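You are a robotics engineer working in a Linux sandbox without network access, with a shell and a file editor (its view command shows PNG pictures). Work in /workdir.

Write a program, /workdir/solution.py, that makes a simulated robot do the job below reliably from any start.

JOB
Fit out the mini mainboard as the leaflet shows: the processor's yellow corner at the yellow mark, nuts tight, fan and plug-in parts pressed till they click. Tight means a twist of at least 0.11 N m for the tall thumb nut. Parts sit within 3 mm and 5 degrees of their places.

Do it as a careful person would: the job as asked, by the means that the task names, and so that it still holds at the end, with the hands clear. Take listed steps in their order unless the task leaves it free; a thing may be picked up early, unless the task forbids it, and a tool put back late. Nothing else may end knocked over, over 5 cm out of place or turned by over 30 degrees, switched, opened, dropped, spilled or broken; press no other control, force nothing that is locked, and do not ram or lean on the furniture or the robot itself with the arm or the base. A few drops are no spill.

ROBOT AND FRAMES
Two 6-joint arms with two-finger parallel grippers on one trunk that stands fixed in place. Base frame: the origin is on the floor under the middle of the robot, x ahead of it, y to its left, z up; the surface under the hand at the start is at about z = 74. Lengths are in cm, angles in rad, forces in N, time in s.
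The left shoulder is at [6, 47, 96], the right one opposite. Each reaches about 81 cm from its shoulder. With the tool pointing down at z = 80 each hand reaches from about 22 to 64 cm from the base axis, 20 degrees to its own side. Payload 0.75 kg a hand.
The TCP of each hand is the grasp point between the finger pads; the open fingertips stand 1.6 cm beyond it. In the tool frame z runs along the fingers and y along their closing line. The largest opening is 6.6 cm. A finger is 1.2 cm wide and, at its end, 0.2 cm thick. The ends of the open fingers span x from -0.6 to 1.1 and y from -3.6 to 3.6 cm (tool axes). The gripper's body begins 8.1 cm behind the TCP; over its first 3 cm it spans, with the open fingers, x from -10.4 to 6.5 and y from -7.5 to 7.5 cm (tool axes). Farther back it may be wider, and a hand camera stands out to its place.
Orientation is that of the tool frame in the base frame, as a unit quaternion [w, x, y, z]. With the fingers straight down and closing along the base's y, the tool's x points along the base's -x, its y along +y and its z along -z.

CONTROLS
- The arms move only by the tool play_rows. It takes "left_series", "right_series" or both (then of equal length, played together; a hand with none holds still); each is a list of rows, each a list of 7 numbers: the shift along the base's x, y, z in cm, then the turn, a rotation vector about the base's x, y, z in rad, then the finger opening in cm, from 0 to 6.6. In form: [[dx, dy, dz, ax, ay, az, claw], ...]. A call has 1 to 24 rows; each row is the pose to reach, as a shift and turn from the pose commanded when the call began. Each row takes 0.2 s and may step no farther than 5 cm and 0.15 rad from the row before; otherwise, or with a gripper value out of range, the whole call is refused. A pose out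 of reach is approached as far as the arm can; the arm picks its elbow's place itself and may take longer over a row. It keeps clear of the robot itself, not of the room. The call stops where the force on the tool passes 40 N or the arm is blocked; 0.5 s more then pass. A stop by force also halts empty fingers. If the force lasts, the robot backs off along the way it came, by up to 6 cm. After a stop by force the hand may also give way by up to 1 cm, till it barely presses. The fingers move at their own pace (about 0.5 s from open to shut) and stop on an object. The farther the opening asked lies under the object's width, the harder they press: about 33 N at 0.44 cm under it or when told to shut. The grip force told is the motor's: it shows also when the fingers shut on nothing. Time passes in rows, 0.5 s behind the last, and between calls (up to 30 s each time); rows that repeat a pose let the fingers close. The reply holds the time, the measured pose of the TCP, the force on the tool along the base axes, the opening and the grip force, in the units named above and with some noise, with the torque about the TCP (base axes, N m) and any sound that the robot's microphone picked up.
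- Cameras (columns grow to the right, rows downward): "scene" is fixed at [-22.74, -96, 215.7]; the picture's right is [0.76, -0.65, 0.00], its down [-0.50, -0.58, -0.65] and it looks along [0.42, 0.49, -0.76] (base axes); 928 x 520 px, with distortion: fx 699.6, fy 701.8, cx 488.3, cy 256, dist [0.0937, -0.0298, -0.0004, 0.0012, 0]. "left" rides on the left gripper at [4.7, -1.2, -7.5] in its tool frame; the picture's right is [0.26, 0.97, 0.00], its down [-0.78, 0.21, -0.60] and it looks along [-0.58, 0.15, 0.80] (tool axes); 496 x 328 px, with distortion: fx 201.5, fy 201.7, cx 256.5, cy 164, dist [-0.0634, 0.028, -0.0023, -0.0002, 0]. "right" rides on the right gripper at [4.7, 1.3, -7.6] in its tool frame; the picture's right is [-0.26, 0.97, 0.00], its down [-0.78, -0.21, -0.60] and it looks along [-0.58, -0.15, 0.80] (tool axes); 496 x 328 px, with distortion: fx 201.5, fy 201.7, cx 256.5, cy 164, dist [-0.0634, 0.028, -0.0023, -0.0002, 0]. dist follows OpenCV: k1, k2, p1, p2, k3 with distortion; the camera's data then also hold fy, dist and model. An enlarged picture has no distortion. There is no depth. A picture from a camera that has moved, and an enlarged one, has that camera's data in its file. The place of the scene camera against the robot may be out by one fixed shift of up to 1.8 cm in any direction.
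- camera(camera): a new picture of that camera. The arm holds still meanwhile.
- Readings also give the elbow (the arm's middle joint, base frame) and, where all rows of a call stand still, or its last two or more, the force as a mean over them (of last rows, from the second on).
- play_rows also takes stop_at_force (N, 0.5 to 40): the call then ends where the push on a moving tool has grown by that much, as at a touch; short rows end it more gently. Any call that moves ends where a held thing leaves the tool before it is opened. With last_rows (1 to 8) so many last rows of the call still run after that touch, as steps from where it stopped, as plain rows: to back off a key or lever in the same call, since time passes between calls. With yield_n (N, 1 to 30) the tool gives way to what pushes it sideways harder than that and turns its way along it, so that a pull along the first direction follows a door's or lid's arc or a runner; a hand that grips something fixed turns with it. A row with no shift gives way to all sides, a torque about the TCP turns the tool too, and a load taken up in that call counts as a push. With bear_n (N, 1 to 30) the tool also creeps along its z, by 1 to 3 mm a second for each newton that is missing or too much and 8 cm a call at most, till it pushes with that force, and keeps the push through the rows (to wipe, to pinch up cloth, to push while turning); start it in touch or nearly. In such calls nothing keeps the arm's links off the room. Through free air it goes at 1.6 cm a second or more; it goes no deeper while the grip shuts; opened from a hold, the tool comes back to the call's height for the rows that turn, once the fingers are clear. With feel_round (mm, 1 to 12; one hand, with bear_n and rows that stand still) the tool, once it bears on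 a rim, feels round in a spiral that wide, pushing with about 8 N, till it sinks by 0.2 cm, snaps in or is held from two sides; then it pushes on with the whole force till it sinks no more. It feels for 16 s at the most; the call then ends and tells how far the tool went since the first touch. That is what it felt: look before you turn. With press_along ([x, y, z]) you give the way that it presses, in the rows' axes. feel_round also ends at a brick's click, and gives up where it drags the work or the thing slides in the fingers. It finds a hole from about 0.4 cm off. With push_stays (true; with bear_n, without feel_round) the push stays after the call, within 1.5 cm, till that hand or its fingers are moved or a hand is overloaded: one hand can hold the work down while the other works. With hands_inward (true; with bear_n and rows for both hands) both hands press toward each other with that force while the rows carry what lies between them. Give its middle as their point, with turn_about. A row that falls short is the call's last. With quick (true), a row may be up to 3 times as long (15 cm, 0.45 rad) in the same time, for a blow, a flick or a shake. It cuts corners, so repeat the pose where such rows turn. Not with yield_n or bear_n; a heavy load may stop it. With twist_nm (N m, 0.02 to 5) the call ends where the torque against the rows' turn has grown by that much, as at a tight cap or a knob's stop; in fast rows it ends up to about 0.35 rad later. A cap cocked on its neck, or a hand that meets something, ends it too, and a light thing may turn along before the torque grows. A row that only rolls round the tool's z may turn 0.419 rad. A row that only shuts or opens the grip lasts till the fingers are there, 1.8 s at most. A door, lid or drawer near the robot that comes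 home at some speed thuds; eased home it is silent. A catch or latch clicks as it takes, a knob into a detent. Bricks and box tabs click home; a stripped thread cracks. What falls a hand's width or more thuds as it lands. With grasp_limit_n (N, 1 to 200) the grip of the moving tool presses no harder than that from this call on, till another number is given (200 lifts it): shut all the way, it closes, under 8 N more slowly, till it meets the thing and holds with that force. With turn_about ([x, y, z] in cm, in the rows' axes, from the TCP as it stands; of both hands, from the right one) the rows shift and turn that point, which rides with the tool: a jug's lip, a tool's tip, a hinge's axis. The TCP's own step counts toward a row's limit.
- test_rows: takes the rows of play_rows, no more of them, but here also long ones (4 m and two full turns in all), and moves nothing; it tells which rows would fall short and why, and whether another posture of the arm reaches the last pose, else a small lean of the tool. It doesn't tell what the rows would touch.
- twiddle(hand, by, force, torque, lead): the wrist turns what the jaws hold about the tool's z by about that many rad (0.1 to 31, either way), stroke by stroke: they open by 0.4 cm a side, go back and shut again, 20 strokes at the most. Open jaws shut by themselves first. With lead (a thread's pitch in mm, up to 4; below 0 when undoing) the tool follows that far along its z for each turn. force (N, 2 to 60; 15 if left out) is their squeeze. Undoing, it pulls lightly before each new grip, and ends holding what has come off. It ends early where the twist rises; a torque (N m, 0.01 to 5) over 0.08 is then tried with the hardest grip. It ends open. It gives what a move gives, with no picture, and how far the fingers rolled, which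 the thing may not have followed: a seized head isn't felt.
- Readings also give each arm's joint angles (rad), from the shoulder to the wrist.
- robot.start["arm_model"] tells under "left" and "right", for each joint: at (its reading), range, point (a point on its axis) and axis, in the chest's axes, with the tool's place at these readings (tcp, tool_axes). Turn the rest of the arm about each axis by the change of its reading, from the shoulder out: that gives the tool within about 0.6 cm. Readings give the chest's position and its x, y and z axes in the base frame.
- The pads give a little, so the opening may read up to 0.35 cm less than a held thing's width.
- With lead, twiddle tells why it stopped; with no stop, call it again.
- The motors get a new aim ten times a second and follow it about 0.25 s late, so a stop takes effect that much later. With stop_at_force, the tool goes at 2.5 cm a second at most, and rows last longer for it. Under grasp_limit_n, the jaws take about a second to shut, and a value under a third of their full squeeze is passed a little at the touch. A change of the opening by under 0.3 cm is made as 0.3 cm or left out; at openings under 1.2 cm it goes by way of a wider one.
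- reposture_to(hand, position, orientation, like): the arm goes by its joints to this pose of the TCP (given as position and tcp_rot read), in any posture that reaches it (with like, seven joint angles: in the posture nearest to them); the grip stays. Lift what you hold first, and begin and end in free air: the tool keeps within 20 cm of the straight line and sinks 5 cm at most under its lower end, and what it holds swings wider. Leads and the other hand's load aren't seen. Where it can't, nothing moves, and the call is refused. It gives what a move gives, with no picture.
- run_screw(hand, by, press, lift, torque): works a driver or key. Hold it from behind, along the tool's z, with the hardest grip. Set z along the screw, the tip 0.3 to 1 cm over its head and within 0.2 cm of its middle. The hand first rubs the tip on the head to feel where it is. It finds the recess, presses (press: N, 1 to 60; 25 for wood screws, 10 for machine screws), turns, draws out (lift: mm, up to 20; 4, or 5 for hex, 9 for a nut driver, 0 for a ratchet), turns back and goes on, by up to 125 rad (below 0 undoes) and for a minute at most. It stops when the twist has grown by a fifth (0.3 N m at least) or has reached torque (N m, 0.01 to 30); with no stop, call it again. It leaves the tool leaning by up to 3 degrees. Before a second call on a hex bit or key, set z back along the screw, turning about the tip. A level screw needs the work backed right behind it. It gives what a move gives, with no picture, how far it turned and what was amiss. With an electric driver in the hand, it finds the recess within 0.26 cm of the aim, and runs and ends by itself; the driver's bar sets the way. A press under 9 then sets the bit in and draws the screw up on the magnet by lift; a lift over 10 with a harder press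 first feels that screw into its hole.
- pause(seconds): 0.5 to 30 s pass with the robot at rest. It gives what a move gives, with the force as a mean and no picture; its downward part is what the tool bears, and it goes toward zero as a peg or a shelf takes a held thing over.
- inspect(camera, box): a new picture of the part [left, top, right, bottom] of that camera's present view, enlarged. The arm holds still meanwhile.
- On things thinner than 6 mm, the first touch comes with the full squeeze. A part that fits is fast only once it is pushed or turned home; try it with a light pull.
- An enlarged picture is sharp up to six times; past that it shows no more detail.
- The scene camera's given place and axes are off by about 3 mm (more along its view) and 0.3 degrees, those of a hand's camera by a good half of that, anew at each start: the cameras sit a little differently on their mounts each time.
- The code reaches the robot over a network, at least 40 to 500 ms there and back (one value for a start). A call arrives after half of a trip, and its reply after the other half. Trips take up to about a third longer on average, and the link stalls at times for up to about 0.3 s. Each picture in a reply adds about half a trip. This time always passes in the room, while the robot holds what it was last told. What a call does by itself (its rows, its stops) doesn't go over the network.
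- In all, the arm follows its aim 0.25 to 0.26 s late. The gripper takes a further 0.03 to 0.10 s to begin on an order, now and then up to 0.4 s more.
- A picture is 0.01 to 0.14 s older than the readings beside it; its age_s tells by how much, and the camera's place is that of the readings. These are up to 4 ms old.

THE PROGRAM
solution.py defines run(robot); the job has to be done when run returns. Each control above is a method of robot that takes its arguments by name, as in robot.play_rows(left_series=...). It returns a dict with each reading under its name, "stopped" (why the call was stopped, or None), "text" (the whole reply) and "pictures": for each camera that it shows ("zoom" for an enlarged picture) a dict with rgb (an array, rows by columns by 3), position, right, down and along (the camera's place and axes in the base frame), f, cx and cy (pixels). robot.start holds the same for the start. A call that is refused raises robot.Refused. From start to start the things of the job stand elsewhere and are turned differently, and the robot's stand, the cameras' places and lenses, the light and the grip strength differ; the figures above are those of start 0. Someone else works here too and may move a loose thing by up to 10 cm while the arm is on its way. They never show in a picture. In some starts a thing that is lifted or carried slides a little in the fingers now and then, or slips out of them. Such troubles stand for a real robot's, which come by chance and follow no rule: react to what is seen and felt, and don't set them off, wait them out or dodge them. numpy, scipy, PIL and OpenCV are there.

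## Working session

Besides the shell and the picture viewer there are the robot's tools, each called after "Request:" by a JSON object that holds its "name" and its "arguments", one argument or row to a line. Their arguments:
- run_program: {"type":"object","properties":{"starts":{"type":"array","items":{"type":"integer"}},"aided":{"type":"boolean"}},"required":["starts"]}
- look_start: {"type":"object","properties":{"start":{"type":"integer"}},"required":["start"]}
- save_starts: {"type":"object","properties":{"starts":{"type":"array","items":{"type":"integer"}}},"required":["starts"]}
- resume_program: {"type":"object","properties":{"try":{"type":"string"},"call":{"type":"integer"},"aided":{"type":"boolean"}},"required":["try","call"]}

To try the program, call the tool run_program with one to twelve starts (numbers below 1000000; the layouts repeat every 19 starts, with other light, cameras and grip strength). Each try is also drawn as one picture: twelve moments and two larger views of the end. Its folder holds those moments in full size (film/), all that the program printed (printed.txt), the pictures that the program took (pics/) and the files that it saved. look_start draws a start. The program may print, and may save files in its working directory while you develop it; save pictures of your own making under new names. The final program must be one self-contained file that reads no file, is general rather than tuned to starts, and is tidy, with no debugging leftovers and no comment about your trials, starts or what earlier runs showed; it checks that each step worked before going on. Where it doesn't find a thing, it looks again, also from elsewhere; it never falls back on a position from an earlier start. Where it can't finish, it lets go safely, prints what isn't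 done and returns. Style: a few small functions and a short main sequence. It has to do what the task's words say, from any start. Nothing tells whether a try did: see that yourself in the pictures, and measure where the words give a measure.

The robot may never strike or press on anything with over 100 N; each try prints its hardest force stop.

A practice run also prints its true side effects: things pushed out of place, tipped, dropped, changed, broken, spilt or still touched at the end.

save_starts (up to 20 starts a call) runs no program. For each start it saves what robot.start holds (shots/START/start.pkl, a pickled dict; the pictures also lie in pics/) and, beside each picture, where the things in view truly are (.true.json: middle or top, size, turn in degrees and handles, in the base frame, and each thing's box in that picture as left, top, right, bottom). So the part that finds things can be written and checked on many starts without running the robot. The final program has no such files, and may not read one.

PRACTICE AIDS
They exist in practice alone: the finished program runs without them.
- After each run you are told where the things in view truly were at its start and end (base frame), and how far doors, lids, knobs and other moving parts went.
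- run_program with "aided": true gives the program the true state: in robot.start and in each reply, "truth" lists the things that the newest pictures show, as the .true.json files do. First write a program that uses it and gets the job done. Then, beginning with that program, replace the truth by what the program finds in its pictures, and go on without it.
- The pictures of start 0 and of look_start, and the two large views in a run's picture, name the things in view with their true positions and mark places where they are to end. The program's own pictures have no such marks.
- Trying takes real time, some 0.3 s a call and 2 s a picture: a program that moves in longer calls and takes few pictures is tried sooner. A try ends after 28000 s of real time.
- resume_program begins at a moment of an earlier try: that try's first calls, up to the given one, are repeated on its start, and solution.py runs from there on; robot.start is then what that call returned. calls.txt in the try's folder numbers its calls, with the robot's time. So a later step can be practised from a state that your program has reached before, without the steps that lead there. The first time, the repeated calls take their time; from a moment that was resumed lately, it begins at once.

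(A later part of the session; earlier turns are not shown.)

```bash
cd /workdir; cat src/9_moves.py
```

```text
def between(hand, A, B, step):
    """Joint angles, one set a row, that lead from one tool pose to another."""
    start, end = hand.joints(A), hand.joints(B)
    rows = max(np.linalg.norm(A[:3, 3] - B[:3, 3]) / step, np.abs(end - start).max() / .135, angle(A, B) / .135)
    return list(np.linspace(start, end, int(rows) + 2)[1:])


def travel(world, hand, T):
    """Moves to a pose: straight up, across where the gripper and its load clear everything, and straight down."""
    points, relief, start = gripper_points(hand.opening)[0], Relief(world.scene()), hand.true(hand.wanted)
    if hand.held:
        points = np.vstack([points, apply(hand.held.T, cloud(hand.held.solids))])
    ways = []
    for extra, vias in (0, []), (3, []), (7, []), (3, [hand.home]), (10, [hand.home]):
        up, down = (shifted(end, Z * (np.clip(relief.depth(end[None], points, 3)[0] + 1.2, 0, 12) + extra)) for end in (start, T))
        across = [q for A, B in zip([up, *vias], [*vias, down]) for q in between(hand, A, B, 3.5)]
        ways.append((max(relief.depth(hand.true(np.array(across)), points, 3).max(), -.5), up, across, down))
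    _, up, across, down = min(ways, key=lambda way: way[0])
    hand.trim = np.zeros(6)
    hand.play([*between(hand, start, up, 1.8), hand.joints(up), *across, hand.joints(down), *between(hand, down, T, 1.5)])


def park(world, hand):
    if np.linalg.norm(hand.pose[:3, 3] - hand.home[:3, 3]) > 3:
        travel(world, hand, hand.home)


def sight(world, seer, hand, points):
    """A view of the points from either hand, that knows what the working hand and its load hide."""
    view = seer.look(points)
    if seer is not hand:
        view.covers += [(finger_shape(hand.width, .1, None), hand.pose), (GRIPPER, hand.pose)]
    if hand.held:
        view.covers += [(hidden(hand.held.solids, .15), hand.pose @ hand.held.T)]
    return view


def watch(world, hand, board, shift):
    """Finds the board in a view from the idle hand. Gives the view."""
    watcher = world.other(hand)
    view = sight(world, watcher, hand, corners(BOARD[:1], board))
    world.watched, share = register(world, watcher, [view], board, shift, .3)
    if share < .48:
        world.board_lost = True
        raise Setback("the board isn't where it was")
    return view


def follow_board(world, hand):
    """Follows the board, which slides when it is worked on, with the idle hand's camera. Gives the view."""
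    before = world.watched
    view = watch(world, hand, before, 0)
    world.board = world.board @ inv(before) @ world.watched
    return view


def approach(world, hand, T):
    """Brings one hand to a pose over the board and the other to where it can watch, and finds the board with both."""
    watcher = world.other(hand)
    if np.linalg.norm(hand.pose[:3, 3] - T[:3, 3]) > 12:
        park(world, watcher)
    travel(world, hand, T)
    post = aimed(watcher, T[:3, 3] * (1, 1, 0) + Z * (TABLE + 2), 0, .6, 38)
    if np.linalg.norm(watcher.pose[:3, 3] - post[:3, 3]) > 3:
        travel(world, watcher, post)
    watch(world, hand, levelled(world.board, TABLE), .4)
    board, share = register(world, hand, [sight(world, hand, hand, corners(BOARD[:1], world.watched))], world.watched, .25)
    world.board = board if share > .5 else world.watched


def yellowness(views, T):
    """How yellow the views are where the processor's yellow corner would be."""
    spot = apply(T, np.array([[-1., -1, .58], [-1.2, -.7, .58], [-.7, -1.2, .58]]))
    seen = [view.colours(view.project(spot)[None])[0][view.sharpness(spot) > 0] for view in views]
    red, green, blue = np.log(np.vstack(seen + [np.ones((1, 3))]) + .05).mean(0)
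    return (red + green) / 2 - blue


def identify(world, thing, T, views):
    """Fits a loose part in close views, and settles the quarter turns that its outline leaves open."""
    scene, count = world.scene(thing), {'processor': 4, 'heat sink': 2, 'cooler': 2}.get(thing.kind, 1)
    tries = [fit_loose(thing.kind, T @ turn, .2, views, scene) for turn in turns(4)[:count]]
    return max(tries, key=lambda t: t[1] + 3 * (thing.kind == 'processor' and yellowness(views, t[0])))


def review(world, hand, thing):
    """Looks at a loose part and its neighbours from close by, and corrects their poses. Gives the closest view."""
    centre = middle(thing.solids, thing.T)
    views = [hand.look(around(centre, 11))]
    board, share = register(world, hand, views, levelled(world.board, TABLE), .4, .2)
    world.board = board if share > .6 else world.board
    for other in world.loose:
        if other is not thing and np.linalg.norm(corners(other.solids, other.T) - centre, axis=1).min() < 8:
            T, share = fit_loose(other.kind, other.T, .3, views, world.scene(other))
            other.T = T if share > .6 else other.T
    T, share = fit_about(thing.solids, thing.T, doubt_of(thing.kind, thing.T, .5, .4), views, world.scene(thing), around(0, 1))
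    tries = [(None, 0)]
    for searched in (False, True):
        if share > .45:
            views[1:] = [hand.look(corners(hidden(thing.solids, .6), T))]
            T, share = identify(world, thing, T, views)
            tries.append(((T, views[1]), share))
        if searched or share > .75:
            break
        area = grid(*[np.arange(-12, 12, CELL)] * 2, [0])[:, :, 0] + (*centre[:2], TABLE)
        T, share = find([Backdrop(view, world.scene(thing)) for view in views], thing.kind, area, world.scene(thing))
    if best(tries)[1] < .55:
        world.thing_lost = True
        raise Setback(f"the {thing.kind} isn't where it was seen")
    thing.T, view = best(tries)[0]
    return view


def hover(world, step):
    """Brings a hand over the handiest part for a step, and plans the grasp on what it sees from there."""
    route, things = Route(world, step), [thing for thing in world.loose if thing.kind == step.kind]
    if not things:
        world.thing_lost = True
        raise Setback(f'no {step.kind} was found')
    thing = min(things, key=lambda thing: route.take(thing)[0] - 5 * world.on_board(thing.T))
    looked = None
    for inertia in 1, 1, 2, 5, 12, 30:
        cost, hand, tool, thing.hold = route.take(thing, inertia)
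        T = thing.T @ tool
        if np.isinf(cost):
            break
        if looked is hand and angle(T, hand.pose) < .3 and np.linalg.norm(T[:3, 3] - hand.pose[:3, 3]) < 9:
            return hand, thing, tool, view
        park(world, world.other(hand))
        travel(world, hand, shifted(T, 3.5 * Z - 3.5 * T[:3, 2]))
        hand.grip(thing.hold.width + 3)
        looked, view = hand, review(world, hand, thing)
    raise Setback(f'no way was found to take the {step.kind}')


def straddle(hand, T, depth):
    """Lowers the open fingers to pose T, `depth` below a part's top. The first bit tells gently whether they land on it."""
    if depth > .7:
        hand.go(shifted(T, Z * (depth - .55)), .5)
    if (hand.pose - T)[2, 3] > depth - .2 > .5 or np.abs(hand.settle(T, .09)).max() > .4:
        raise Setback("the fingers didn't get down")


def clamped(thing):
    """The held part's pose in the tool, corrected so that the gripped faces lie flat against the fingers."""
    normals = (thing.T @ turns(PARTS[thing.kind].fold) @ thing.hold.frame)[:, :3, 1]
    normal = max([*normals, *-normals], key=lambda normal: normal[1])
    T = pose(Z * TIP, np.cross(normal, Y)) @ shifted(thing.T, -Z * TIP)
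    return shifted(T, -Y * middle(thing.solids, T)[1])


def fetch(world, step):
    """Takes a part for a step, and lifts it."""
    hand, thing, tool, view = hover(world, step)
    width, relief = thing.hold.width, Relief(world.scene(thing))
    opening = min(width + PLAY + np.array([0, .4, .8]), key=lambda wide: crowding(relief, (thing.T @ tool)[None], wide) - wide / 20)
    hand.grip(opening)
    depth = corners(thing.solids, thing.T)[:, 2].max() - apply(thing.T @ tool @ FINGERS, Z * TIP)[2]
    hand.go(shifted(thing.T @ tool, Z * max(depth + 1.1, 4)))
    hand.settle(shifted(thing.T @ tool, Z * (depth + 1.1)), .2)
    views = [view, hand.look(corners(hidden(thing.solids, .4), thing.T))]
    T, _ = fit_loose(thing.kind, thing.T, .15, views, world.scene(thing))
    doubt = spread_about(T, pose(middle(thing.solids, T)), (.06, .06, .03), .004)
    T, share = fit(thing.solids, T, doubt, views[1:], world.scene(thing))
    if share < .4:
        raise Setback(f'the {thing.kind} has moved')
    thing.T = thing.origin = T
    for higher in (0, .15):
        hand.grip(opening)
        straddle(hand, shifted(T @ tool, Z * higher), 0 if higher else depth)
        hand.grip(0)
        if hand.width < width + .1:
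            break
    if not -.38 - .3 * thing.hold.rough < hand.width - width < .1:
        raise Setback(f"the {thing.kind} wasn't gripped as planned")
    world.loose.remove(thing)
    hand.held, thing.T, thing.width = thing, inv(hand.pose) @ T, hand.width
    thing.T = clamped(thing)
    hand.go(shifted(hand.pose, Z * 4), .8)
    return hand


def fit_held(world, hand, views, carried=False):
    """Corrects the pose of the held part, which may tilt between the fingers, or slide far on its way. Tells if it was seen."""
    thing, along = hand.held, unit(np.cross(hand.pose[:3, 1], Z))
    T = hand.pose @ (thing.T if hand.opening else clamped(thing))
    reach = min(np.ptp(corners(thing.solids, T) @ along) / 2, 3.6)
    slides = [-.6 * Z, *(way * by * along for by in np.arange(.6, reach + .1, .6) for way in (-1, 1))]
    roll = .03 if hand.opening else .004 if thing.kind == 'memory' else .014
    doubt = spread_about(T, hand.pose @ pose(Z * 1.2), (.22, .05, .22), (roll, .07, roll))
    scene = [(BENCH[0], world.board), *world.scene()]
    T, share = by_fins(thing.kind, *fit_about(thing.solids, T, doubt, views, scene, slides * carried), views, scene)
    if share > .33:
        thing.T = inv(hand.pose) @ T
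    return share > .33


def let_go(hand, force=2):
    """Opens the fingers with no side load on them and draws them up. Gives the part, with its pose on the bench."""
    hand.push(-force * Z)
    thing, hand.held = hand.held, None
    thing.T = hand.pose @ thing.T
    hand.grip(thing.width + PLAY)
    hand.go(shifted(hand.pose, Z * 4), .8)
    return thing


def lay_down(world, hand, place):
    """Sets the held part down on a free spot of the bench."""
    park(world, world.other(hand))
    travel(world, hand, shifted(place @ inv(hand.held.T), Z * 2))
    if not hand.held.hold.rough:
        fit_held(world, hand, [hand.look(corners(hidden(hand.held.solids, .5), hand.pose @ hand.held.T))], True)
    T = place @ inv(hand.held.T)
    if np.abs(hand.settle(shifted(T, Z * 1), .15)).max() > .5:
        raise Setback(f"the {hand.held.kind} didn't get down to the bench")
    hand.go(shifted(T, Z * -.45), .2)
    world.loose.append(let_go(hand))


def hand_over(world, giver, route):
    """Passes the held part to the other hand, which takes it by its upper side."""
    taker, thing = world.other(giver), giver.held
    T, tool, hold = route.meeting(giver)
    park(world, taker)
    travel(world, giver, T)
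    taker.grip(hold.width + 2 * PLAY)
    T = giver.pose @ tool
    travel(world, taker, T @ pose(-Z * 7))
    taker.settle(T @ pose(-Z * 2), .15)
    taker.go(T, .5)
    taker.grip(0)
    if max(hold.width - .8, .4) < taker.width < hold.width + .5:
        thing.T, thing.hold, thing.width = inv(taker.pose) @ giver.pose @ thing.T, hold, taker.width
        giver.held, taker.held, thing.T = None, thing, clamped(thing)
    empty = taker if giver.held else giver
    empty.grip(empty.width + 2 * PLAY)
    empty.go(empty.pose @ pose(-Z * 7), 1)
    park(world, empty)
```

```bash
cd /workdir; cat src/5_find.py src/3_shapes.py
```

```text
CELL = .4
UP, SIDE, EDGE, DOWN = np.zeros(3), Y * np.pi / 2, X * np.pi / 2, Y * np.pi
LIES = {  # turn, height, count and fold of the turns about the vertical; easy kinds and usual ways to lie come first
    'memory': [(UP, .6, 18, 2), (SIDE, 0, 36, 1)], 'peg rack': [(UP, 0, 24, 2)], 'memory rack': [(UP, 0, 16, 2)],
    'drive': [(UP, 0, 16, 2), (DOWN, 0, 16, 2), (EDGE, 0, 32, 1)], 'radio': [(UP, 0, 12, 2), (DOWN, 0, 12, 2), (SIDE, 0, 24, 1)],
    'fan': [(UP, 0, 6, 4), (DOWN, 0, 6, 4), (SIDE, 0, 24, 1)], 'cooler': [(UP, 0, 16, 2), (DOWN, 0, 16, 2)],
    'stand': [(UP, 0, 6, 4)], 'processor': [(UP, 0, 24, 1), (DOWN, 0, 6, 4)],
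    'heat sink': [(UP, 0, 12, 2), (DOWN, 0, 12, 2), (SIDE, 0, 24, 1), (EDGE, 0, 24, 1)],
    'spacer': [(UP, 0, 1, 1), (SIDE, 0, 6, 2)], 'nut': [(SIDE, 0, 20, 1), (UP, 0, 1, 1), (DOWN, 0, 1, 1)]}
RACKS = {'memory': .6, 'processor': 1.4, 'nut': .74}  # how high parts rest on their racks
HINTS = {('memory', 'memory rack'): [pose((x, 0, -.6)) for x in (-2.1, 2.1)],
         ('stand', 'processor'): pose(Z * 1.4) @ turns(4), ('peg rack', 'nut'): [pose((0, y, .74)) for y in PEGS]}


class Relief:
    """The heights of a scene on a fine grid: as they are, and widened by each of the margins."""
    ORIGIN, STEP, MARGINS = np.array([-10, -90]), .2, np.array([0, .2, .6, 1.2])

    def __init__(self, scene, floor=TABLE):
        self.heights = np.full((4, 550, 900), floor, np.float32)
        for solids, T in scene:
            for solid in solids:
                self.paint(solid, T)
        for k, cells in enumerate(np.rint(self.MARGINS / self.STEP).astype(int)):
            disc = cv2.getStructuringElement(cv2.MORPH_ELLIPSE, (2 * cells + 1,) * 2)
            self.heights[k] = cv2.dilate(self.heights[0], disc) + max(0, self.MARGINS[k] - .2)

    def cells(self, points):
        cell = np.rint((points[..., :2] - self.ORIGIN) / self.STEP).astype(int)
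        return np.moveaxis(np.clip(cell, 0, np.array(self.heights.shape[1:]) - 1), -1, 0)

    def paint(self, solid, T):
        rows, columns = (np.arange(c.min(), c.max() + 1) for c in self.cells(apply(T, solid.corners)))
        normals = solid.planes[:, :3] @ T[:3, :3].T
        beyond = (grid(rows, columns) * self.STEP + self.ORIGIN) @ normals[:, :2].T + solid.planes[:, 3] - normals @ T[:3, 3]
        up = normals[:, 2] > -1e-6
        z = (.05 - beyond) / np.where(up, np.maximum(normals[:, 2], 1e-6), normals[:, 2])
        top, patch = z[..., up].min(-1), (0, *np.ix_(rows, columns))
        self.heights[patch] = np.maximum(self.heights[patch], (top - .05) * (top > z[..., ~up].max(-1)))

    def at(self, points, margin=0):
        return self.heights[(margin, *self.cells(points))]

    def depth(self, poses, points, margins):
        """For each pose, how far the deepest of the points lies within things, or within its margin about them."""
        depths = [[]]
        for first in range(0, len(poses), 500):
            placed = points @ poses[first:first + 500, :3, :3].transpose(0, 2, 1) + poses[first:first + 500, None, :3, 3]
            depths.append((self.at(placed, margins) - placed[..., 2]).max(1))
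        return np.concatenate(depths)


class Backdrop:
    """Knows where a view differs from the things that have been found so far."""

    def __init__(self, view, scene):
        self.view, self.shape = view, tuple((view.size[::-1] + 2) // 3)
        self.pixels = grid(*map(np.arange, self.shape)).reshape(-1, 2)[:, ::-1] * 3.
        self.far, self.expected = np.full(len(self.pixels), np.inf), np.full((len(self.pixels), 3), np.nan)
        self.add([*scene, *view.covers])
        colours = view.rgb[::3, ::3].reshape(-1, 3)
        bare = (self.expected == 1).all(1) & (mismatch(colours, np.ones(3)) < .8)
        if bare.sum() > 500:
            view.rgb /= np.median(colours[bare], 0)
        light = np.log(view.rgb.mean(2) + .15)
        ripple = cv2.GaussianBlur(light, (0, 0), .7) - cv2.GaussianBlur(light, (0, 0), 2)
        self.rough = cv2.GaussianBlur(ripple ** 2, (0, 0), 1.5)[::3, ::3].ravel() / .06 ** 2
        self.seen = cv2.GaussianBlur(view.rgb, (0, 0), .7)[::3, ::3].reshape(-1, 3)
        self.seen[view.glare[::3, ::3].ravel()] = np.nan

    def add(self, scene):
        for solids, T in scene:
            if len(solids) < 3 or self.view.shows(corners(solids, T)).any():
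                far, colour, _ = trace(self.view, self.pixels, [(solids, T)])
                nearer = far < self.far
                self.far[nearer], self.expected[nearer] = far[nearer], colour[nearer]

    def seek(self, solids, glare=.4):
        """Rates each pixel by how much better the colours of a thing would explain it."""
        palette = {shade for s in solids if s.colour
                   for shade in (s.colour, s.sides or s.colour, tuple(np.minimum(np.add(s.colour, glare), 1.5)))}
        striking = self.rough + (np.maximum(self.seen.mean(1) - 1.2, 0) / .25) ** 2
        odd = np.minimum(mismatch(self.seen, self.expected) + striking * (self.expected == 1).all(1), 1)
        some = odd > .15
        miss = np.min([mismatch(self.seen[some], np.array(colour)) for colour in palette], 0)
        self.gain = np.where(np.isnan(odd), np.nan, -.3)
        self.gain[some] = odd[some] - np.minimum(1.5 * miss, 1.1) - .25


def vote(backdrops, points):
    """The mean rating of the points over all views that show them; sharp views count most."""
    total, count = np.zeros(points.shape[:-1]), np.full(points.shape[:-1], 8.)
    for b in backdrops:
        shown = b.view.shows(points)
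        column, row = np.rint(b.view.project(points[shown]) / 3).astype(int).T
        cell, distance = row * b.shape[1] + column, np.linalg.norm(points[shown] - b.view.T[:3, 3], axis=1)
        weight = (np.isfinite(b.gain[cell]) & (distance < b.far[cell] + 1)) * (b.view.f / distance) ** 3
        total[shown] += np.nan_to_num(b.gain[cell]) * weight
        count[shown] += weight
    return total / count


def resting(solids, turn=(0, 0, 0), height=0):
    """The pose of a thing that is turned like this and has its middle over the origin."""
    T = pose(turn=turn)
    return shifted(T, [*-middle(solids, T)[:2], height - corners(solids, T)[:, 2].min()])


def guesses(backdrops, solids, rests, seed):
    """Slides a thing's silhouette about the seed in each of the given poses. Gives the likeliest ones."""
    view = max((b.view for b in backdrops), key=lambda v: v.sharpness(seed[None])[0])
    size = np.ptp(corners(solids), axis=0).max()
    steps = np.linspace(-1, 1, 11) * (.8 + .2 * size)
    shifts = grid(steps, steps, [0]).reshape(-1, 1, 3)
    disc = CHANCE.uniform(-.75, .75, (1200, 2)) * size * view.f / np.linalg.norm(seed - view.T[:3, 3])
    found = []
    for rest in rests:
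        T = shifted(rest, seed * (1, 1, 0) + Z * TABLE)
        pixels = view.project(middle(solids, T)) + disc
        far, colour, _ = trace(view, pixels, [(solids, T)])
        hit = np.flatnonzero(np.isfinite(colour[:, 0]))
        if len(hit):
            points = view.T[:3, 3] + view.rays(pixels[hit[:70]]) * far[hit[:70], None]
            worth = vote(backdrops, points + shifts).mean(1) * len(hit)
            found.append((worth.max(), shifted(T, shifts[worth.argmax(), 0])))
    return [T for worth, T in sorted(found, key=lambda f: -f[0]) if worth > 0][:3]


def doubt_of(kind, T, shift, height):
    """How far a thing that rests at about this pose may be off it. Nuts and fallen parts lie at a slant, and memory leans."""
    solids, slant = SHAPES[kind], {'nut': .2, 'memory': .04}.get(kind, .01)
    if np.abs(T[2, :3]).max() < .995:
        slant = max(slant, .1)
    return spread_about(T, pose(middle(solids, T)), (shift, shift, height + slant), (slant, slant, .1))


def bedded(kind, T):
    """The pose near T in which a thing rests flat on the bench, or on its rack."""
    solids, axis = SHAPES[kind], T[:3, 2]
    flat = unit(axis * ((0, 0, 1) if abs(axis[2]) > .7 else (1, 1, 0)))
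    T = pose(middle(solids, T), np.cross(axis, flat)) @ shifted(T, -middle(solids, T))
    height = corners(solids, T)[:, 2].min() - TABLE
    return shifted(T, Z * (min(0, RACKS.get(kind, 0), key=lambda floor: abs(floor - height)) - height))


def by_fins(kind, T, share, views, scene):
    """A finned part also fits one fin aside of its place. Gives the best of the neighbouring fits."""
    starts = [T @ pose(way * FINS[kind]) for way in (-1, 1) if kind in FINS]
    return best([(T, share), *(fit(SHAPES[kind], start, np.repeat([.07, .015], 3), views, scene, 3) for start in starts)])


def fit_loose(kind, T, shift, views, scene):
    """Fits a loose thing freely and as resting flat. The latter is preferred, since one camera tells little of depth."""
    T, share = by_fins(kind, *fit(SHAPES[kind], T, doubt_of(kind, T, shift, .25), views, scene, 4), views, scene)
    flat = bedded(kind, T)
    doubt = spread_about(flat, pose(middle(SHAPES[kind], flat)), (.2, .2, .06), (.01, .01, .03))
    flat, flat_share = fit(SHAPES[kind], flat, doubt, views, scene, 4)
    return (flat, flat_share) if flat_share > share - .07 else (T, share)


def refined(views, kind, T, scene):
    """Fits a thing in the views from the place that shows most of it, and if that fails, from the next best."""
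    points, places, tries = corners(SHAPES[kind], T), {}, [(T, 0)]
    points = points[np.r_[points.argmin(0), points.argmax(0)]]
    for view in views:
        if view.shows(points).any():
            places.setdefault(view.place, []).append(view)
    for together in sorted(places.values(), key=lambda some: -np.max([v.sharpness(points) for v in some], 0).sum())[:2]:
        if tries[-1][1] < .7:
            tries.append(fit(SHAPES[kind], T, doubt_of(kind, T, .4, .1), together, scene, 5))
    return best(tries)


def find(backdrops, kind, area, scene, hints=()):
    """Looks for one more thing of a kind, first at the hinted poses. Gives its pose and how sure that is."""
    solids, views, relief = SHAPES[kind], [b.view for b in backdrops], Relief(scene)
    size = np.sort(np.ptp(corners(solids), axis=0))
    for b in backdrops:
        b.seek(solids)
    points = area + Z * middle(solids, resting(solids, *LIES[kind][0][:2]))[2]
    points[..., 2] += np.minimum(relief.at(area) - TABLE, 1.4) * (size[2] < 6)
    heat = cv2.GaussianBlur(np.maximum(vote(backdrops, points), 0), (0, 0), size[1] * .3 / CELL)
    tries = [(None, 0)]

    def consider(T, handicap=0.):
        T, share = refined(views, kind, T, scene)
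        buried = relief.at(middle(solids, T), 1) > middle(solids, T)[2] + .3
        tries.append((T, share - handicap - .5 * buried))

    for T in hints:
        if vote(backdrops, middle(solids, T)[None]) > -.1:
            consider(T)
    for _ in range(6):
        seed = points.reshape(-1, 3)[heat.argmax()]
        if heat.max() < .05 or best(tries)[1] > .75:
            break
        heat[np.linalg.norm(points - seed, axis=-1) < .6 * size[2] + .5] = 0
        near = [b for b in backdrops if b.view.shows(around(seed, size[2] * .3)).any()]
        support = np.median(relief.at(around(seed, 1), 1)) - TABLE
        for number, (turn, height, count, fold) in enumerate(LIES[kind]):
            for floor in {height, max(height, support * (.3 < support < 7))} if best(tries)[1] < .75 else ():
                for T in guesses(near, solids, turns(count, fold) @ resting(solids, turn, floor), seed):
                    consider(T, .15 * (number > 0))
    for T, _ in sorted(tries[1:], key=lambda attempt: -attempt[1])[:3] if best(tries)[1] < .6 and kind in PARTS else ():
        for turn in around(0, .25):
            consider(pose(middle(solids, T) + Z * size[1] / 8, turn) @ shifted(T, -middle(solids, T)), .15)
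    return best(tries)


def find_table(views):
    """The pose of the middle of the bench's front edge: the one that has grey within its edges and none outside."""
    origin, step = np.array([10, -80]), .25
    area = grid(np.arange(origin[0], 90, step), np.arange(origin[1], 80, step), [TABLE])[:, :, 0]
    total, count = 0, 1e-6
    for view in views:
        pixels = view.project(area)
        shown = view.inside(pixels, 2) & (pixels[..., 1] < .4 * view.size[1])
        total, count = total + shown * np.exp(-2 * mismatch(view.colours(pixels), np.ones(3))), count + shown
    grey = np.where(count > .5, total / count, .5)
    edge = np.array([(0, y, 1, 0) for y in np.linspace(-47, 47, 30)]
                    + [(x, side * TABLE_HALF, 0, -side) for x in np.linspace(2, 20, 10) for side in (-1, 1)])
    places, tries = grid(np.arange(15, 45, step), np.arange(-22, 22, step)).reshape(-1, 1, 2), []
    for yaw in np.linspace(-.05, .05, 11):
        worth = 0
        for inward in (-2, -.5, .5, 2):
            probes = places + (edge[:, :2] + inward * edge[:, 2:]) @ spin(Z, yaw)[:2, :2].T
            worth += np.sign(inward) * grey[tuple(np.rint((probes - origin) / step).astype(int).T)].mean(0)
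        tries.append((pose((*places[worth.argmax(), 0], TABLE), Z * yaw), worth.max()))
    return best(tries)[0]
TABLE = 74.0
GREEN, WHITE, DARK, BLACK = (.41, .6, .47), (1.42, 1.39, 1.37), (.44, .45, .46), (.2, .2, .2)
YELLOW, METAL, DULL = (1.5, 1.35, .6), (1.15, 1.13, 1.1), (.62, .62, .62)
WOOD, DARK_WOOD = ((1.2, .93, .63), (.62, .47, .33)), ((.92, .72, .5), (.6, .43, .27))
GOLD, BRIGHT_GOLD = ((1.21, 1.02, .52), (.5, .35, .1)), ((1.42, 1.22, .68), (.5, .36, .12))
PURPLE, BLUE = ((.66, .5, .9), (.38, .29, .52)), ((.38, .55, .96), (.15, .27, .55))
CORNERS = [(-1, -1), (-1, 1), (1, 1), (1, -1)]
SOCKET = np.array([-2.2, 1.2])
STUDS = [SOCKET + 3.75 * np.array(corner) for corner in CORNERS]
SLOTS, PEGS = (5., 7.3), (-7.2, -2.4, 2.4, 7.2)


def mark(x, y, leg, z):
    return prism([(x, y), (x + leg, y), (x, y + leg)], z, z + .005, YELLOW)


def board_shape():
    z, mirror, plastic = 1.36, (.22, .37, .29), (.33, .33, .34)
    shape = [box(0, 0, 9.29, 9.29, 0, .57, DARK, (.28, .28, .28), cut=.3), box(0, 0, 8.48, 8.48, 1.15, z, GREEN, cut=.1),
             mark(-5.3, -1.15, .92, z), box(5.9, -7.75, 1.5, .45, z, 2.43, WHITE, DULL),
             box(*SOCKET, 1.92, 1.92, z, 1.5, WHITE), box(*SOCKET, 1.745, 1.745, z, 1.505, (1.05, .88, .42)),
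             *rim(*SOCKET, 1.92, 1.92, .2, z, 1.69, WHITE, (.75, .75, .75)),
             box(2.6, -6.2, 1.54, 1.54, z, 1.745, WHITE, DULL), box(-7.2, 1.2, 1.04, 1.64, z, 1.85, plastic, BLACK),
             box(-3.6, -6.2, 4.23, 1.33, z, 1.75, plastic, BLACK)]
    for x in SLOTS:
        shape += [box(x, .8, .34, 6.7, z, 2.01, (.3, .3, .3), (.13, .13, .13))]
        shape += [box(x, .8 + end, .335, .245, z, 2.24, WHITE, DULL) for end in (-6.945, 6.945)]
    for x, half, top in (-6.6, .79, 2.72), (-4.5, .74, 2.82), (-2.4, .79, 2.02), (-.21, .73, 2.82), (1.99, .58, 2.32):
        shape += [box(x, 7.65, half, .84, z, top, METAL, mirror)]
    shape += [drum(-4.39 + .8 * k, 5.79, .27, z, 2.16, METAL, mirror, n=10) for k in range(6)]
    shape += [drum(8 * i, 8 * j, .24, z, 1.54, METAL, n=10) for i, j in CORNERS]
    return shape + [drum(*stud, .2, z, 3.88, METAL, DULL, n=10) for stud in STUDS]


def cooler_shape():
    shape = [box(0, 0, 2.7, 2.58, .46, .8, DULL, DULL), box(0, 0, 1.5, 1.5, 0, .46)]
    shape += [box(x, 0, .07, 2.58, .8, 2.79, METAL, (.55, .55, .55)) for x in np.linspace(-2.63, 2.63, 14)]
    for i, j in CORNERS:
        x, y = (i + j) / 2, (i - j) / 2
        shape += [box(2.65 * x, 2.65 * y, .09 + 1.3 * abs(y), .09 + 1.3 * abs(x), 2.4, 3.02, METAL, DULL),
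                  drum(3.75 * i, 3.75 * j, .69, .46, .62, METAL, DULL),
                  drum(3.75 * i, 3.75 * j, .25, .62, .625, (.4, .4, .4), n=12),
                  prism([(i * (a + s), j * (a - s)) for a in (2, 3.45) for s in (-.34, .34)], .46, .619, METAL, DULL)]
    return shape


def finger_shape(width, grow=0, colour=(.18, .18, .18)):
    """Both fingers in the tool frame; `grow` thickens them."""
    rings = [[(i * (half + grow), y + width / 2, z + grow) for i in (-1, 1) for y in (inner - grow, outer + grow)]
             for z, half, inner, outer in FINGER_LEVELS]
    return [Solid(apply(FINGERS, np.vstack(part) * (1, side, 1)), shade, shade)
            for part, shade in ((rings[:2], colour), (rings[1:], None)) for side in (-1, 1)]


def hidden(solids, grow):
    """The same solids, a little larger, to stand for a thing whose pose isn't sure."""
    return [Solid(s.corners + grow * np.sign(s.corners - s.middle)) for s in solids]


FINGERS, TIP = pose((.27, 0, .2), Y * .063), 1.44
FINGER_LEVELS = np.array([(TIP, .5, 0, .18), (-3.7, 1.9, .48, 2.45), (-4.5, 2.7, .72, 2.64), (-5.25, 2.75, .72, 2.64),
                          (-7.4, 1.8, .95, 2.6)])  # height, half width, inner face, outer face
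GRIPPER = [box(5.25, 0, 1.3, 3, -9.2, -6.8), box(0, 0, 2.6, 7.5, -10.5, -8.1), box(-4, 0, 6.5, 5, -14, -10.5),
           box(0, 0, 3.5, 4, -24, -10.5)]
PLATFORM_EDGE, PLATFORM_TOP = 19.5, 84.5  # of the robot's own body, with the distance that the arms keep from it
BENCH = ([box(0, 0, 300, 300, -2, -.5, (1, 1, 1))], pose(Z * TABLE))
TABLE_DEPTH, TABLE_HALF = 49.2, 49.2
BOARD = board_shape()
FINS = {'heat sink': X * .31, 'drive': Y * .347, 'cooler': X * .405}
SHAPES = {
    'processor': [box(0, 0, 1.88, 1.88, 0, .135, (.38, .63, .46)),
                  box(0, 0, 1.58, 1.58, .135, .58, (1.3, 1.28, 1.25), (.45, .6, .5), cut=.11), mark(-1.425, -1.425, 1.275, .58)],
    'heat sink': [box(0, 0, 1.3, 1.3, 0, .495, *BRIGHT_GOLD), box(0, 0, 1.24, 1.3, .495, .5, (.7, .5, .15), GOLD[1])]
    + [box(x, 0, .06, 1.3, .495, 1.69, *GOLD if abs(x) < 1 else BRIGHT_GOLD) for x in np.linspace(-1.24, 1.24, 9)],
    'drive': [box(0, 0, 3.99, 1.09, 0, .35, (.18, .28, .23)), box(0, 0, 3.76, 1.1, .35, .695, BLUE[0], (.2, .3, .55)),
              box(0, 0, 3.76, 1.04, .695, .7, (.1, .2, .48), (.2, .3, .55))]
    + [box(0, y, 3.76, .06, .695, 1.2, *BLUE) for y in np.linspace(-1.04, 1.04, 7)],
    'radio': [box(0, 0, .8, 1.4, 0, .62, *PURPLE), box(0, 0, .67, 1.085, .62, 1.21, *PURPLE),
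              box(0, 0, .495, .795, 1.25, 1.255, (1.28,) * 3)],
    'spacer': [drum(0, 0, .615, 0, 1.2, (1.42, .87, .48), (.8, .45, .25)),
               drum(0, 0, .24, -.005, 1.205, (.48, .2, .08), (.48, .2, .08), n=12)],
    'cooler': cooler_shape(),
    'nut': [drum(0, 0, .54, 0, 2.1, (.27, .27, .29), BLACK), drum(0, 0, .985, 2.1, 3.3, (.33, .34, .38), BLACK, taper=.045)],
    'fan': [box(0, 0, 2.5, 2.5, 0, 1.2, (.38, .38, .39), (.25, .25, .26), cut=.25), drum(0, 0, 2.3, 1.2, 1.205),
            drum(0, 0, .85, 1.2, 1.21, (1.25, 1.25, 1.25))]
    + [drum(2.065 * i, 2.065 * j, .155, 1.2, 1.205, (.09, .09, .09), n=10) for i, j in CORNERS],
    'memory': [Solid([(i * x, j * y, z) for x, y, z in ((.34, 6.35, .68), (.34, 6.35, 3.1), (.2, 6.15, 3.3)) for i, j in CORNERS],
                     (1., .3, .35), (.52, .14, .15)), box(0, 0, .07, 6.65, 0, .68, (1., .8, .4), (.4, .34, .12))],
    'board': BOARD,
    'leaflet': [Solid([(x, y, z) for y in (-20.9, 20.9) for x, z in ((0, 0), (15.2, 26.4), (18.6, 0))], WHITE, WHITE)],
    'memory rack': [box(0, 0, 3.24, 5.7, 0, .55, *DARK_WOOD)]
    + [box(2.1 * i, 4.45 * j, .6, .9, .55, 1.2, *DARK_WOOD) for i, j in CORNERS],
    'peg rack': [box(0, 0, 1.42, 8.83, 0, .74, *WOOD)] + [drum(0, y, .18, .74, 1.85, *WOOD, n=8) for y in PEGS],
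    'stand': [box(0, 0, 2.5, 2.5, 0, .5, *WOOD), box(0, 0, 1.6, 1.6, .5, 1.39)],
}
```

```bash
cd /workdir; ls runs | grep 062; cat lg.sh; ./lg.sh 062_start30 0 400 | cut -c1-170 | tail -70
```

```text
062_start19
062_start21
062_start23
062_start24
062_start27
062_start28
062_start29
062_start30
062_start31
062_start32
062_start33
062_start34
#!/bin/bash
# lg.sh TAG FROM TO : compact log
f=$(ls -d /workdir/runs/*$1 | tail -1)/log.txt
awk -v a=$2 -v b=$3 '{n=substr($1,2)+0; if(n>=a && n<=b) print}' $f | grep -v -E "${4:-register|identify|travel| = review| = hover|yellowness}" | sed -E 's/ [0-9]+s\]/]/; s/, / /g; s/-0\.0([] ])/0\1/g; s/ +/ /g' | cut -c1-170
[203] fit#100 fit_about heat sink [203] share 0.55 moved [-1.08 -0.27 -0.05] [0 0 -0.3]
[203] fit#101 fit_about heat sink [203] share 0.38 moved [-0.1 -1.14 0.25] [0 0 0.4]
[203] fit#102 fit_about heat sink [203] share 0.55 moved [0.9 -0.23 0.05] [0 0 0.4]
[203] fit#103 fit_about heat sink [203] share 0.54 moved [-0.08 0.67 -0.21] [0.0 0 -0.4]
[204] fit#104 fit_loose heat sink [203 204] share 0.50 moved [0.0 -0.05 -0.07] [-0.1 0 0.0]
[204] fit#105 by_fins heat sink [203 204] share 0.32 moved [0.01 0.01 -0.01] [-0.2 0 0]
[204] fit#106 by_fins heat sink [203 204] share 0.36 moved [0.16 0.12 -0.04] [-0.1 -0.2 0.1]
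[204] fit#107 fit_loose heat sink [203 204] share 0.37 moved [0.03 0.14 0.0] [-0.2 0.0 0.1]
[204] fit#108 fit_loose heat sink [203 204] share 0.86 moved [0 -0.09 -0.19] [0.0 0.1 -0.5]
[204] fit#109 by_fins heat sink [203 204] share 0.29 moved [0.0 0 0.0] [0 0.0 0.0]
[204] fit#110 by_fins heat sink [203 204] share 0.44 moved [0.09 -0.1 0.02] [0 -0.1 0]
[204] fit#111 fit_loose heat sink [203 204] share 0.55 moved [0.04 0.16 -0.01] [0.1 0.1 0.0]
[205] grip right 3.9 -> 3.86 0.0
[207] settle right <42.15 -28.70 77.68 y130 t6> 0.200 -> [-0.086 0.054 -0.033]
[208] fit#112 fit_loose heat sink [204 208] share 0.45 moved [0.0 -0.03 -0.1] [0 0 0]
[208] fit#113 by_fins heat sink [204 208] share 0.22 moved [-0.05 0.05 -0.03] [0.0 0.1 0.0]
[208] fit#114 by_fins heat sink [204 208] share 0.18 moved [0.09 -0.1 0.02] [0 -0.1 0]
[208] fit#115 fit_loose heat sink [204 208] share 0.34 moved [0.03 0.18 -0.01] [0.1 0.1 0]
[208] fit#116 fetch heat sink [208] share 0.33 moved [0 -0.06 0.0] [0 0.0 0]
[208] !! fetch Setback the heat sink has moved
[208] withdraw 
[209] push [0.0 0.0 0.0] moved [-0.04 0.06 -0.15] read [-1.3 0.1 -0.6] 
[210] grip left 3.04 -> 3.04 0.0
[211] push [0.0 0.0 0.0] moved [0.05 0.08 -0.03] read [-0.5 -0.2 -0.1] 
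[212] grip right 4.76 -> 4.77 0.1
[215] fetch heat sink
[215] hover heat sink
[217] grip right 5.6 -> 5.57 0.1
[217] review right heat sink
[218] fit#118 fit_loose memory [218] share 0.83 moved [-0.06 -0.06 0.08] [0.6 2.5 0.5]
[218] fit#119 fit_loose memory [218] share 0.87 moved [0.05 0.11 0.01] [0.0 0.0 -0.4]
[218] fit#120 fit_loose memory rack [218] share 0.72 moved [0.13 0.02 -0.11] [0.1 -0.1 -0.1]
[218] fit#121 fit_loose memory rack [218] share 0.66 moved [0.02 -0.06 -0.01] [0 0 0.2]
[218] fit#122 fit_loose drive [218] share 0.85 moved [0.08 0.01 -0.01] [-0.2 0.0 1.6]
[218] fit#123 by_fins drive [218] share 0.67 moved [0.0 0 0.0] [-0.3 0.0 -0.1]
[218] fit#124 by_fins drive [218] share 0.71 moved [0.01 0 0.0] [-0.4 0.0 -0.1]
[218] fit#125 fit_loose drive [218] share 0.85 moved [0 0 0] [-0.2 0.0 0.0]
[218] fit#126 fit_loose nut [218] share 0.92 moved [0.03 0.09 -0.02] [-0.6 -1.8 0.0]
[218] fit#127 fit_loose nut [218] share 0.85 moved [-0.01 0 0] [0.0 0 0.0]
[218] fit#128 fit_about heat sink [218] share 0.47 moved [0.22 0.37 0.0] [0.0 0 0.4]
[218] fit#129 fit_about heat sink [218] share 0.50 moved [-0.76 0.39 -0.06] [0 0 0.4]
[218] fit#130 fit_about heat sink [218] share 0.45 moved [0.23 -0.61 -0.04] [0.0 0.0 0.3]
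[218] fit#131 fit_about heat sink [218] share 0.46 moved [1.19 0.36 0.07] [0.0 0.0 0.5]
[218] fit#132 fit_about heat sink [218] share 0.45 moved [0.2 1.36 0.05] [0.0 0 0.5]
[219] fit#133 fit_loose heat sink [218 219] share 0.39 moved [0.02 0.01 -0.06] [0.0 0 -0.1]
[219] fit#134 by_fins heat sink [218 219] share 0.21 moved [-0.04 0.07 -0.02] [-0.1 0.1 0.1]
[219] fit#135 by_fins heat sink [218 219] share 0.27 moved [0.04 -0.04 -0.01] [0.0 -0.1 -0.1]
[219] fit#136 fit_loose heat sink [218 219] share 0.30 moved [-0.22 -0.16 -0.02] [0.1 0.1 0.7]
[219] fit#137 fit_loose heat sink [218 219] share 0.78 moved [0.01 0.01 -0.04] [0 0 -0.4]
[219] fit#138 by_fins heat sink [218 219] share 0.38 moved [0.02 0.03 0.01] [0.1 0.1 0.1]
[219] fit#139 by_fins heat sink [218 219] share 0.34 moved [-0.01 0.0 0.0] [0.1 0 0.2]
[219] fit#140 fit_loose heat sink [218 219] share 0.59 moved [-0.27 -0.16 -0.04] [0.0 0.1 0.1]
[220] grip right 4.3 -> 4.26 0.2
[224] settle right <42.18 -27.94 77.73 y-140 t13> 0.200 -> [0.025 -0.066 0.106]
[225] fit#141 fit_loose heat sink [219 225] share 0.26 moved [-0.03 -0.07 0.23] [0 0 0.2]
[225] fit#142 by_fins heat sink [219 225] share 0.18 moved [0.06 0.06 0.05] [0 -0.1 0.0]
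[225] fit#143 by_fins heat sink [219 225] share 0.16 moved [-0.09 0.0 -0.06] [0.1 -0.2 0.1]
[225] fit#144 fit_loose heat sink [219 225] share 0.27 moved [-0.27 -0.08 -0.02] [0 0.1 -0.7]
[225] fit#145 fetch heat sink [225] share 0.36 moved [0 0.01 0] [0.0 0.0 0.0]
[225] !! fetch Setback the heat sink has moved
[225] withdraw 
[226] push [0.0 0.0 0.0] moved [0.16 -0.13 0.23] read [-0.4 0.3 0.8] 
[227] grip left 3.94 -> 3.94 0.1
[228] push [0.0 0.0 0.0] moved [-0.11 -0.1 -0.09] read [-0.2 -0.5 -0.9] 
[229] grip right 5.16 -> 5.15 0.1
[232] GAVE UP heat sink
[232] finish 
[232] ====== g cpu 156 10:10:10
[232] finish 
[232] END cpu 156
```

```bash
cd /workdir; cat e43.py mv.py t74.py t75.py; export RUN=062; python3 mv.py 30:108 30:112 30:116 30:137 30:141 30:145
```

```text
OVER_BOARD = True; MINUTES = 22; ATTEMPTS = 3
BOARDS = np.array([[45.4,-2.4],[42.7,7.2],[52.6,6],[37.5,-.7],[40.8,2.9],[48.6,-1.4],[42.4,6],[34.7,5.3],[46,1],[47.7,3.3],[35.3,-11.1],[43.3,-4.1],[44.7,-11.4],[40.8,6.1],[43,.4],[53.4,.7],[42.2,-7],[42,7.2],[47,-3.1]])
KINDS = {0:'memory',2:'memory',3:'memory',4:'drive',5:'drive',8:'processor',9:'processor',10:'heat sink',11:'heat sink',12:'radio',13:'spacer',14:'nut',
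         1:'radio',6:'memory',7:'drive',15:'heat sink',16:'processor',17:'radio',18:'memory'}
class Done(Exception): pass
_insert = insert
def insert(world, hand, step, seat):
    if step.kind in ('fan', 'cooler', 'nut'): raise Done()
    return _insert(world, hand, step, seat)
def upset(world, step):
    part = PARTS[step.kind]
    if world.thing_lost: survey(world)
    if step.kind != 'memory' and world.layout in (4, 10, 11, 8): PARTS[step.kind] = part._replace(holds=[h._replace(leans=[-.8, .8]) for h in part.holds if not h.rough])
    _onward = Route.__init__
    def init(s, *a): _onward(s, *a); s.after_grasp = np.zeros_like(s.after_grasp)
    Route.__init__ = init
    try: hand = next((h for h in world.hands if h.held), None) or fetch(world, step)
    finally: PARTS[step.kind] = part; Route.__init__ = _onward
    relief = Relief(world.scene()); rng = np.random.default_rng(1)
    places = free_places(world, relief, Thing('memory', pose()))
    spots = np.unique(np.array([p[:3, 3] for p in places]).round(0), axis=0); spots = spots[(spots[:, 0] > world.table[0, 3] + 6)]
    T = np.array([pose(spots[rng.integers(len(spots))] + Z * 7, R) for R in Rotation.random(6000, rng).as_matrix()])
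    cost = strain(hand, T) + crowding(relief, T, 3) + (T @ hand.held.T)[:, 2, 2] * 3 + 9 * (tilt(T) > 1.4)
    if step.kind == 'memory': cost = strain(hand, T) + crowding(relief, T, 3) + abs(abs((T @ hand.held.T)[:, 2, 0]) - .7) * 5 + abs((T @ hand.held.T)[:, 2, 1]) * 5
    if OVER_BOARD and world.layout not in (4, 10, 11, 8):
        rng = np.random.default_rng(world.layout)
        T = np.array([shifted(upright(apply(world.board, [*rng.uniform(-6, 6, 2), 10]), rng.uniform(-3, 3), rng.uniform(-.4, .4)), 0 * Z) for _ in range(40)])
        cost = strain(hand, T).round(0)
    park(world, world.other(hand)); travel(world, hand, T[cost.argmin()])
    log('DROP', (hand.pose @ hand.held.T)[2].round(2))
    hand.held = None; hand.grip(6.6); hand.go(shifted(hand.pose, Z * 6)); park(world, hand); world.thing_lost = True
def run(robot):
    D.robot = robot = Proxy(robot); robot.hook = _call_hook
    try:
        if RESUME:
            robot.n = int(_re.search(r'ck(\d+)', RESUME)[1]); world = undump(RESUME, robot); step = world.due[0]
        else:
            world = World(robot); persist(world, prepare)
            world.layout = layout = np.linalg.norm(BOARDS - truth_of(robot, 'board')[0]['centre'][:2], axis=1).argmin()
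            step = next(s for s in world.due if s.kind == KINDS[layout]); world.due.remove(step); world.due.insert(0, step)
            _persist(world, upset, step)
            if step.kind == 'memory':
                _take = Route.take
                Route.take = lambda s, thing, *a: (lambda c, *rest: (c + 20 * (thing.T[2, 2] > .99), *rest))(*_take(s, thing, *a))
        print(step.kind, persist(world, fit_part, step), step in world.mounted); persist(world, finish)
    except Done: print(step.kind, 'ready')
    except Exception:
        log(_tb.format_exc()[-1500:]); print(_tb.format_exc()[-200:])
    finally:
        log('END cpu', round(_time.process_time())); print('setbacks', getattr(D, 'again', []), 'calls', robot.n, 'min', round((_time.time() - D.t0) / 60)); dump(dict(fits=D.fits, plays=D.plays, log=robot.log, world=D.world), 'rec.pkl')
# mv.py start:fit# ... -> tmp/a.png
exec(open('/workdir/rv.py').read().split("if __name__")[0])
import os
RUN=os.environ.get('RUN','050'); ims=[]; R={}
for a in sys.argv[1:]:
    s,k=a.split(':'); r=R.get(s) or R.setdefault(s,rec(f'{RUN}_start{s}')); f=r['fits'][int(k)]
    for m in f['views']:
        v=revive(r,m); im=draw(v,f['solids'] or v.shape,f['T'],f['scene'],float(os.environ.get('S',1)))
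        cv2.putText(im,f"{s}#{k} {f['who'][0]} {m['number']} {f['share']:.2f}",(5,18),0,.55,(255,255,0),2); ims.append(im)
save(ims,'tmp/a.png',min(len(ims),int(os.environ.get('N',4))))
exec(open('/workdir/rv.py').read().split("if __name__")[0])
ims=[]
for a in sys.argv[2:]:
    s,kind=a.split(':'); r=rec(f'{sys.argv[1]}_start{s}')
    drop=int([l for l in open(r['dir']+'/log.txt') if 'DROP' in l][0][1:].split()[0])
    t=[(x['centre'],x['tilt']) for l in r['log'] if l[0]>drop+10 for x in l[3].get('truth',[]) if NAMES.get(x['name'])==kind][:1]
    F=[(k,f) for k,f in enumerate(r['fits']) if f['n']>drop and f['kind']==kind][:9]
    print(s,kind,t,[(k,f['who'][0],round(float(f['share']),2),middle(f['solids'],f['T']).round(1).tolist(),f['T'][2,:3].round(1).tolist()) for k,f in F][:1])
    k,f=F[0]; m=f['views'][0]; v=revive(r,m)
    z=[f for k,f in F if len(f['views'])>1]
    if z: v=revive(r,z[0]['views'][1]); im=draw(v,z[0]['solids'],z[0]['T'],z[0]['scene'])
    else:
        c=v.project(np.array(t[0][0])); im=draw(v,f['solids'],f['T'],f['scene'],3); x,y=(c*3).astype(int); im=im[max(y-162,0):y+162,max(x-248,0):x+248].copy()
    cv2.putText(im,f'{s} {kind}',(5,18),0,.6,(255,255,0),2); ims.append(im)
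save(ims,'tmp/a.png',4)
# refit logged fits of a kind with the current shape: old share vs new share, and pose change
exec(open('/workdir/rv.py').read().split("if __name__")[0])
from multiprocessing import Pool
def one(tag):
    r=rec(tag); out=[]
    for k,f in enumerate(r['fits']):
        if f['kind'] in sys.argv[2].split(',') and f['who'][0] in ('fit_about','inspect','fit_loose') and f['share']>.4:
            T,s=fit(SHAPES[f['kind']],f['start'],f['spread'],[revive(r,m) for m in f['views']],f['scene'],f['rounds'])
            out.append((tag,k,f['kind'],f['who'][1],f['share'],s,np.linalg.norm(middle(f['solids'],T)-middle(f['solids'],f['T']))))
    return out
R=sum(Pool(8).map(one,[d.split('/')[-1] for d in glob.glob(f'/workdir/runs/{sys.argv[1]}_start*')]),[])
for kind in sys.argv[2].split(','):
    a=np.array([x[4:] for x in R if x[2]==kind]); print(kind,len(a),'mean old new move',a.mean(0).round(3),'p5',np.percentile(a,5,0).round(2))
print([(x[0],x[1],x[3],*np.round(x[4:],2).tolist()) for x in R if x[6]>.08 or x[5]<x[4]-.1])
```

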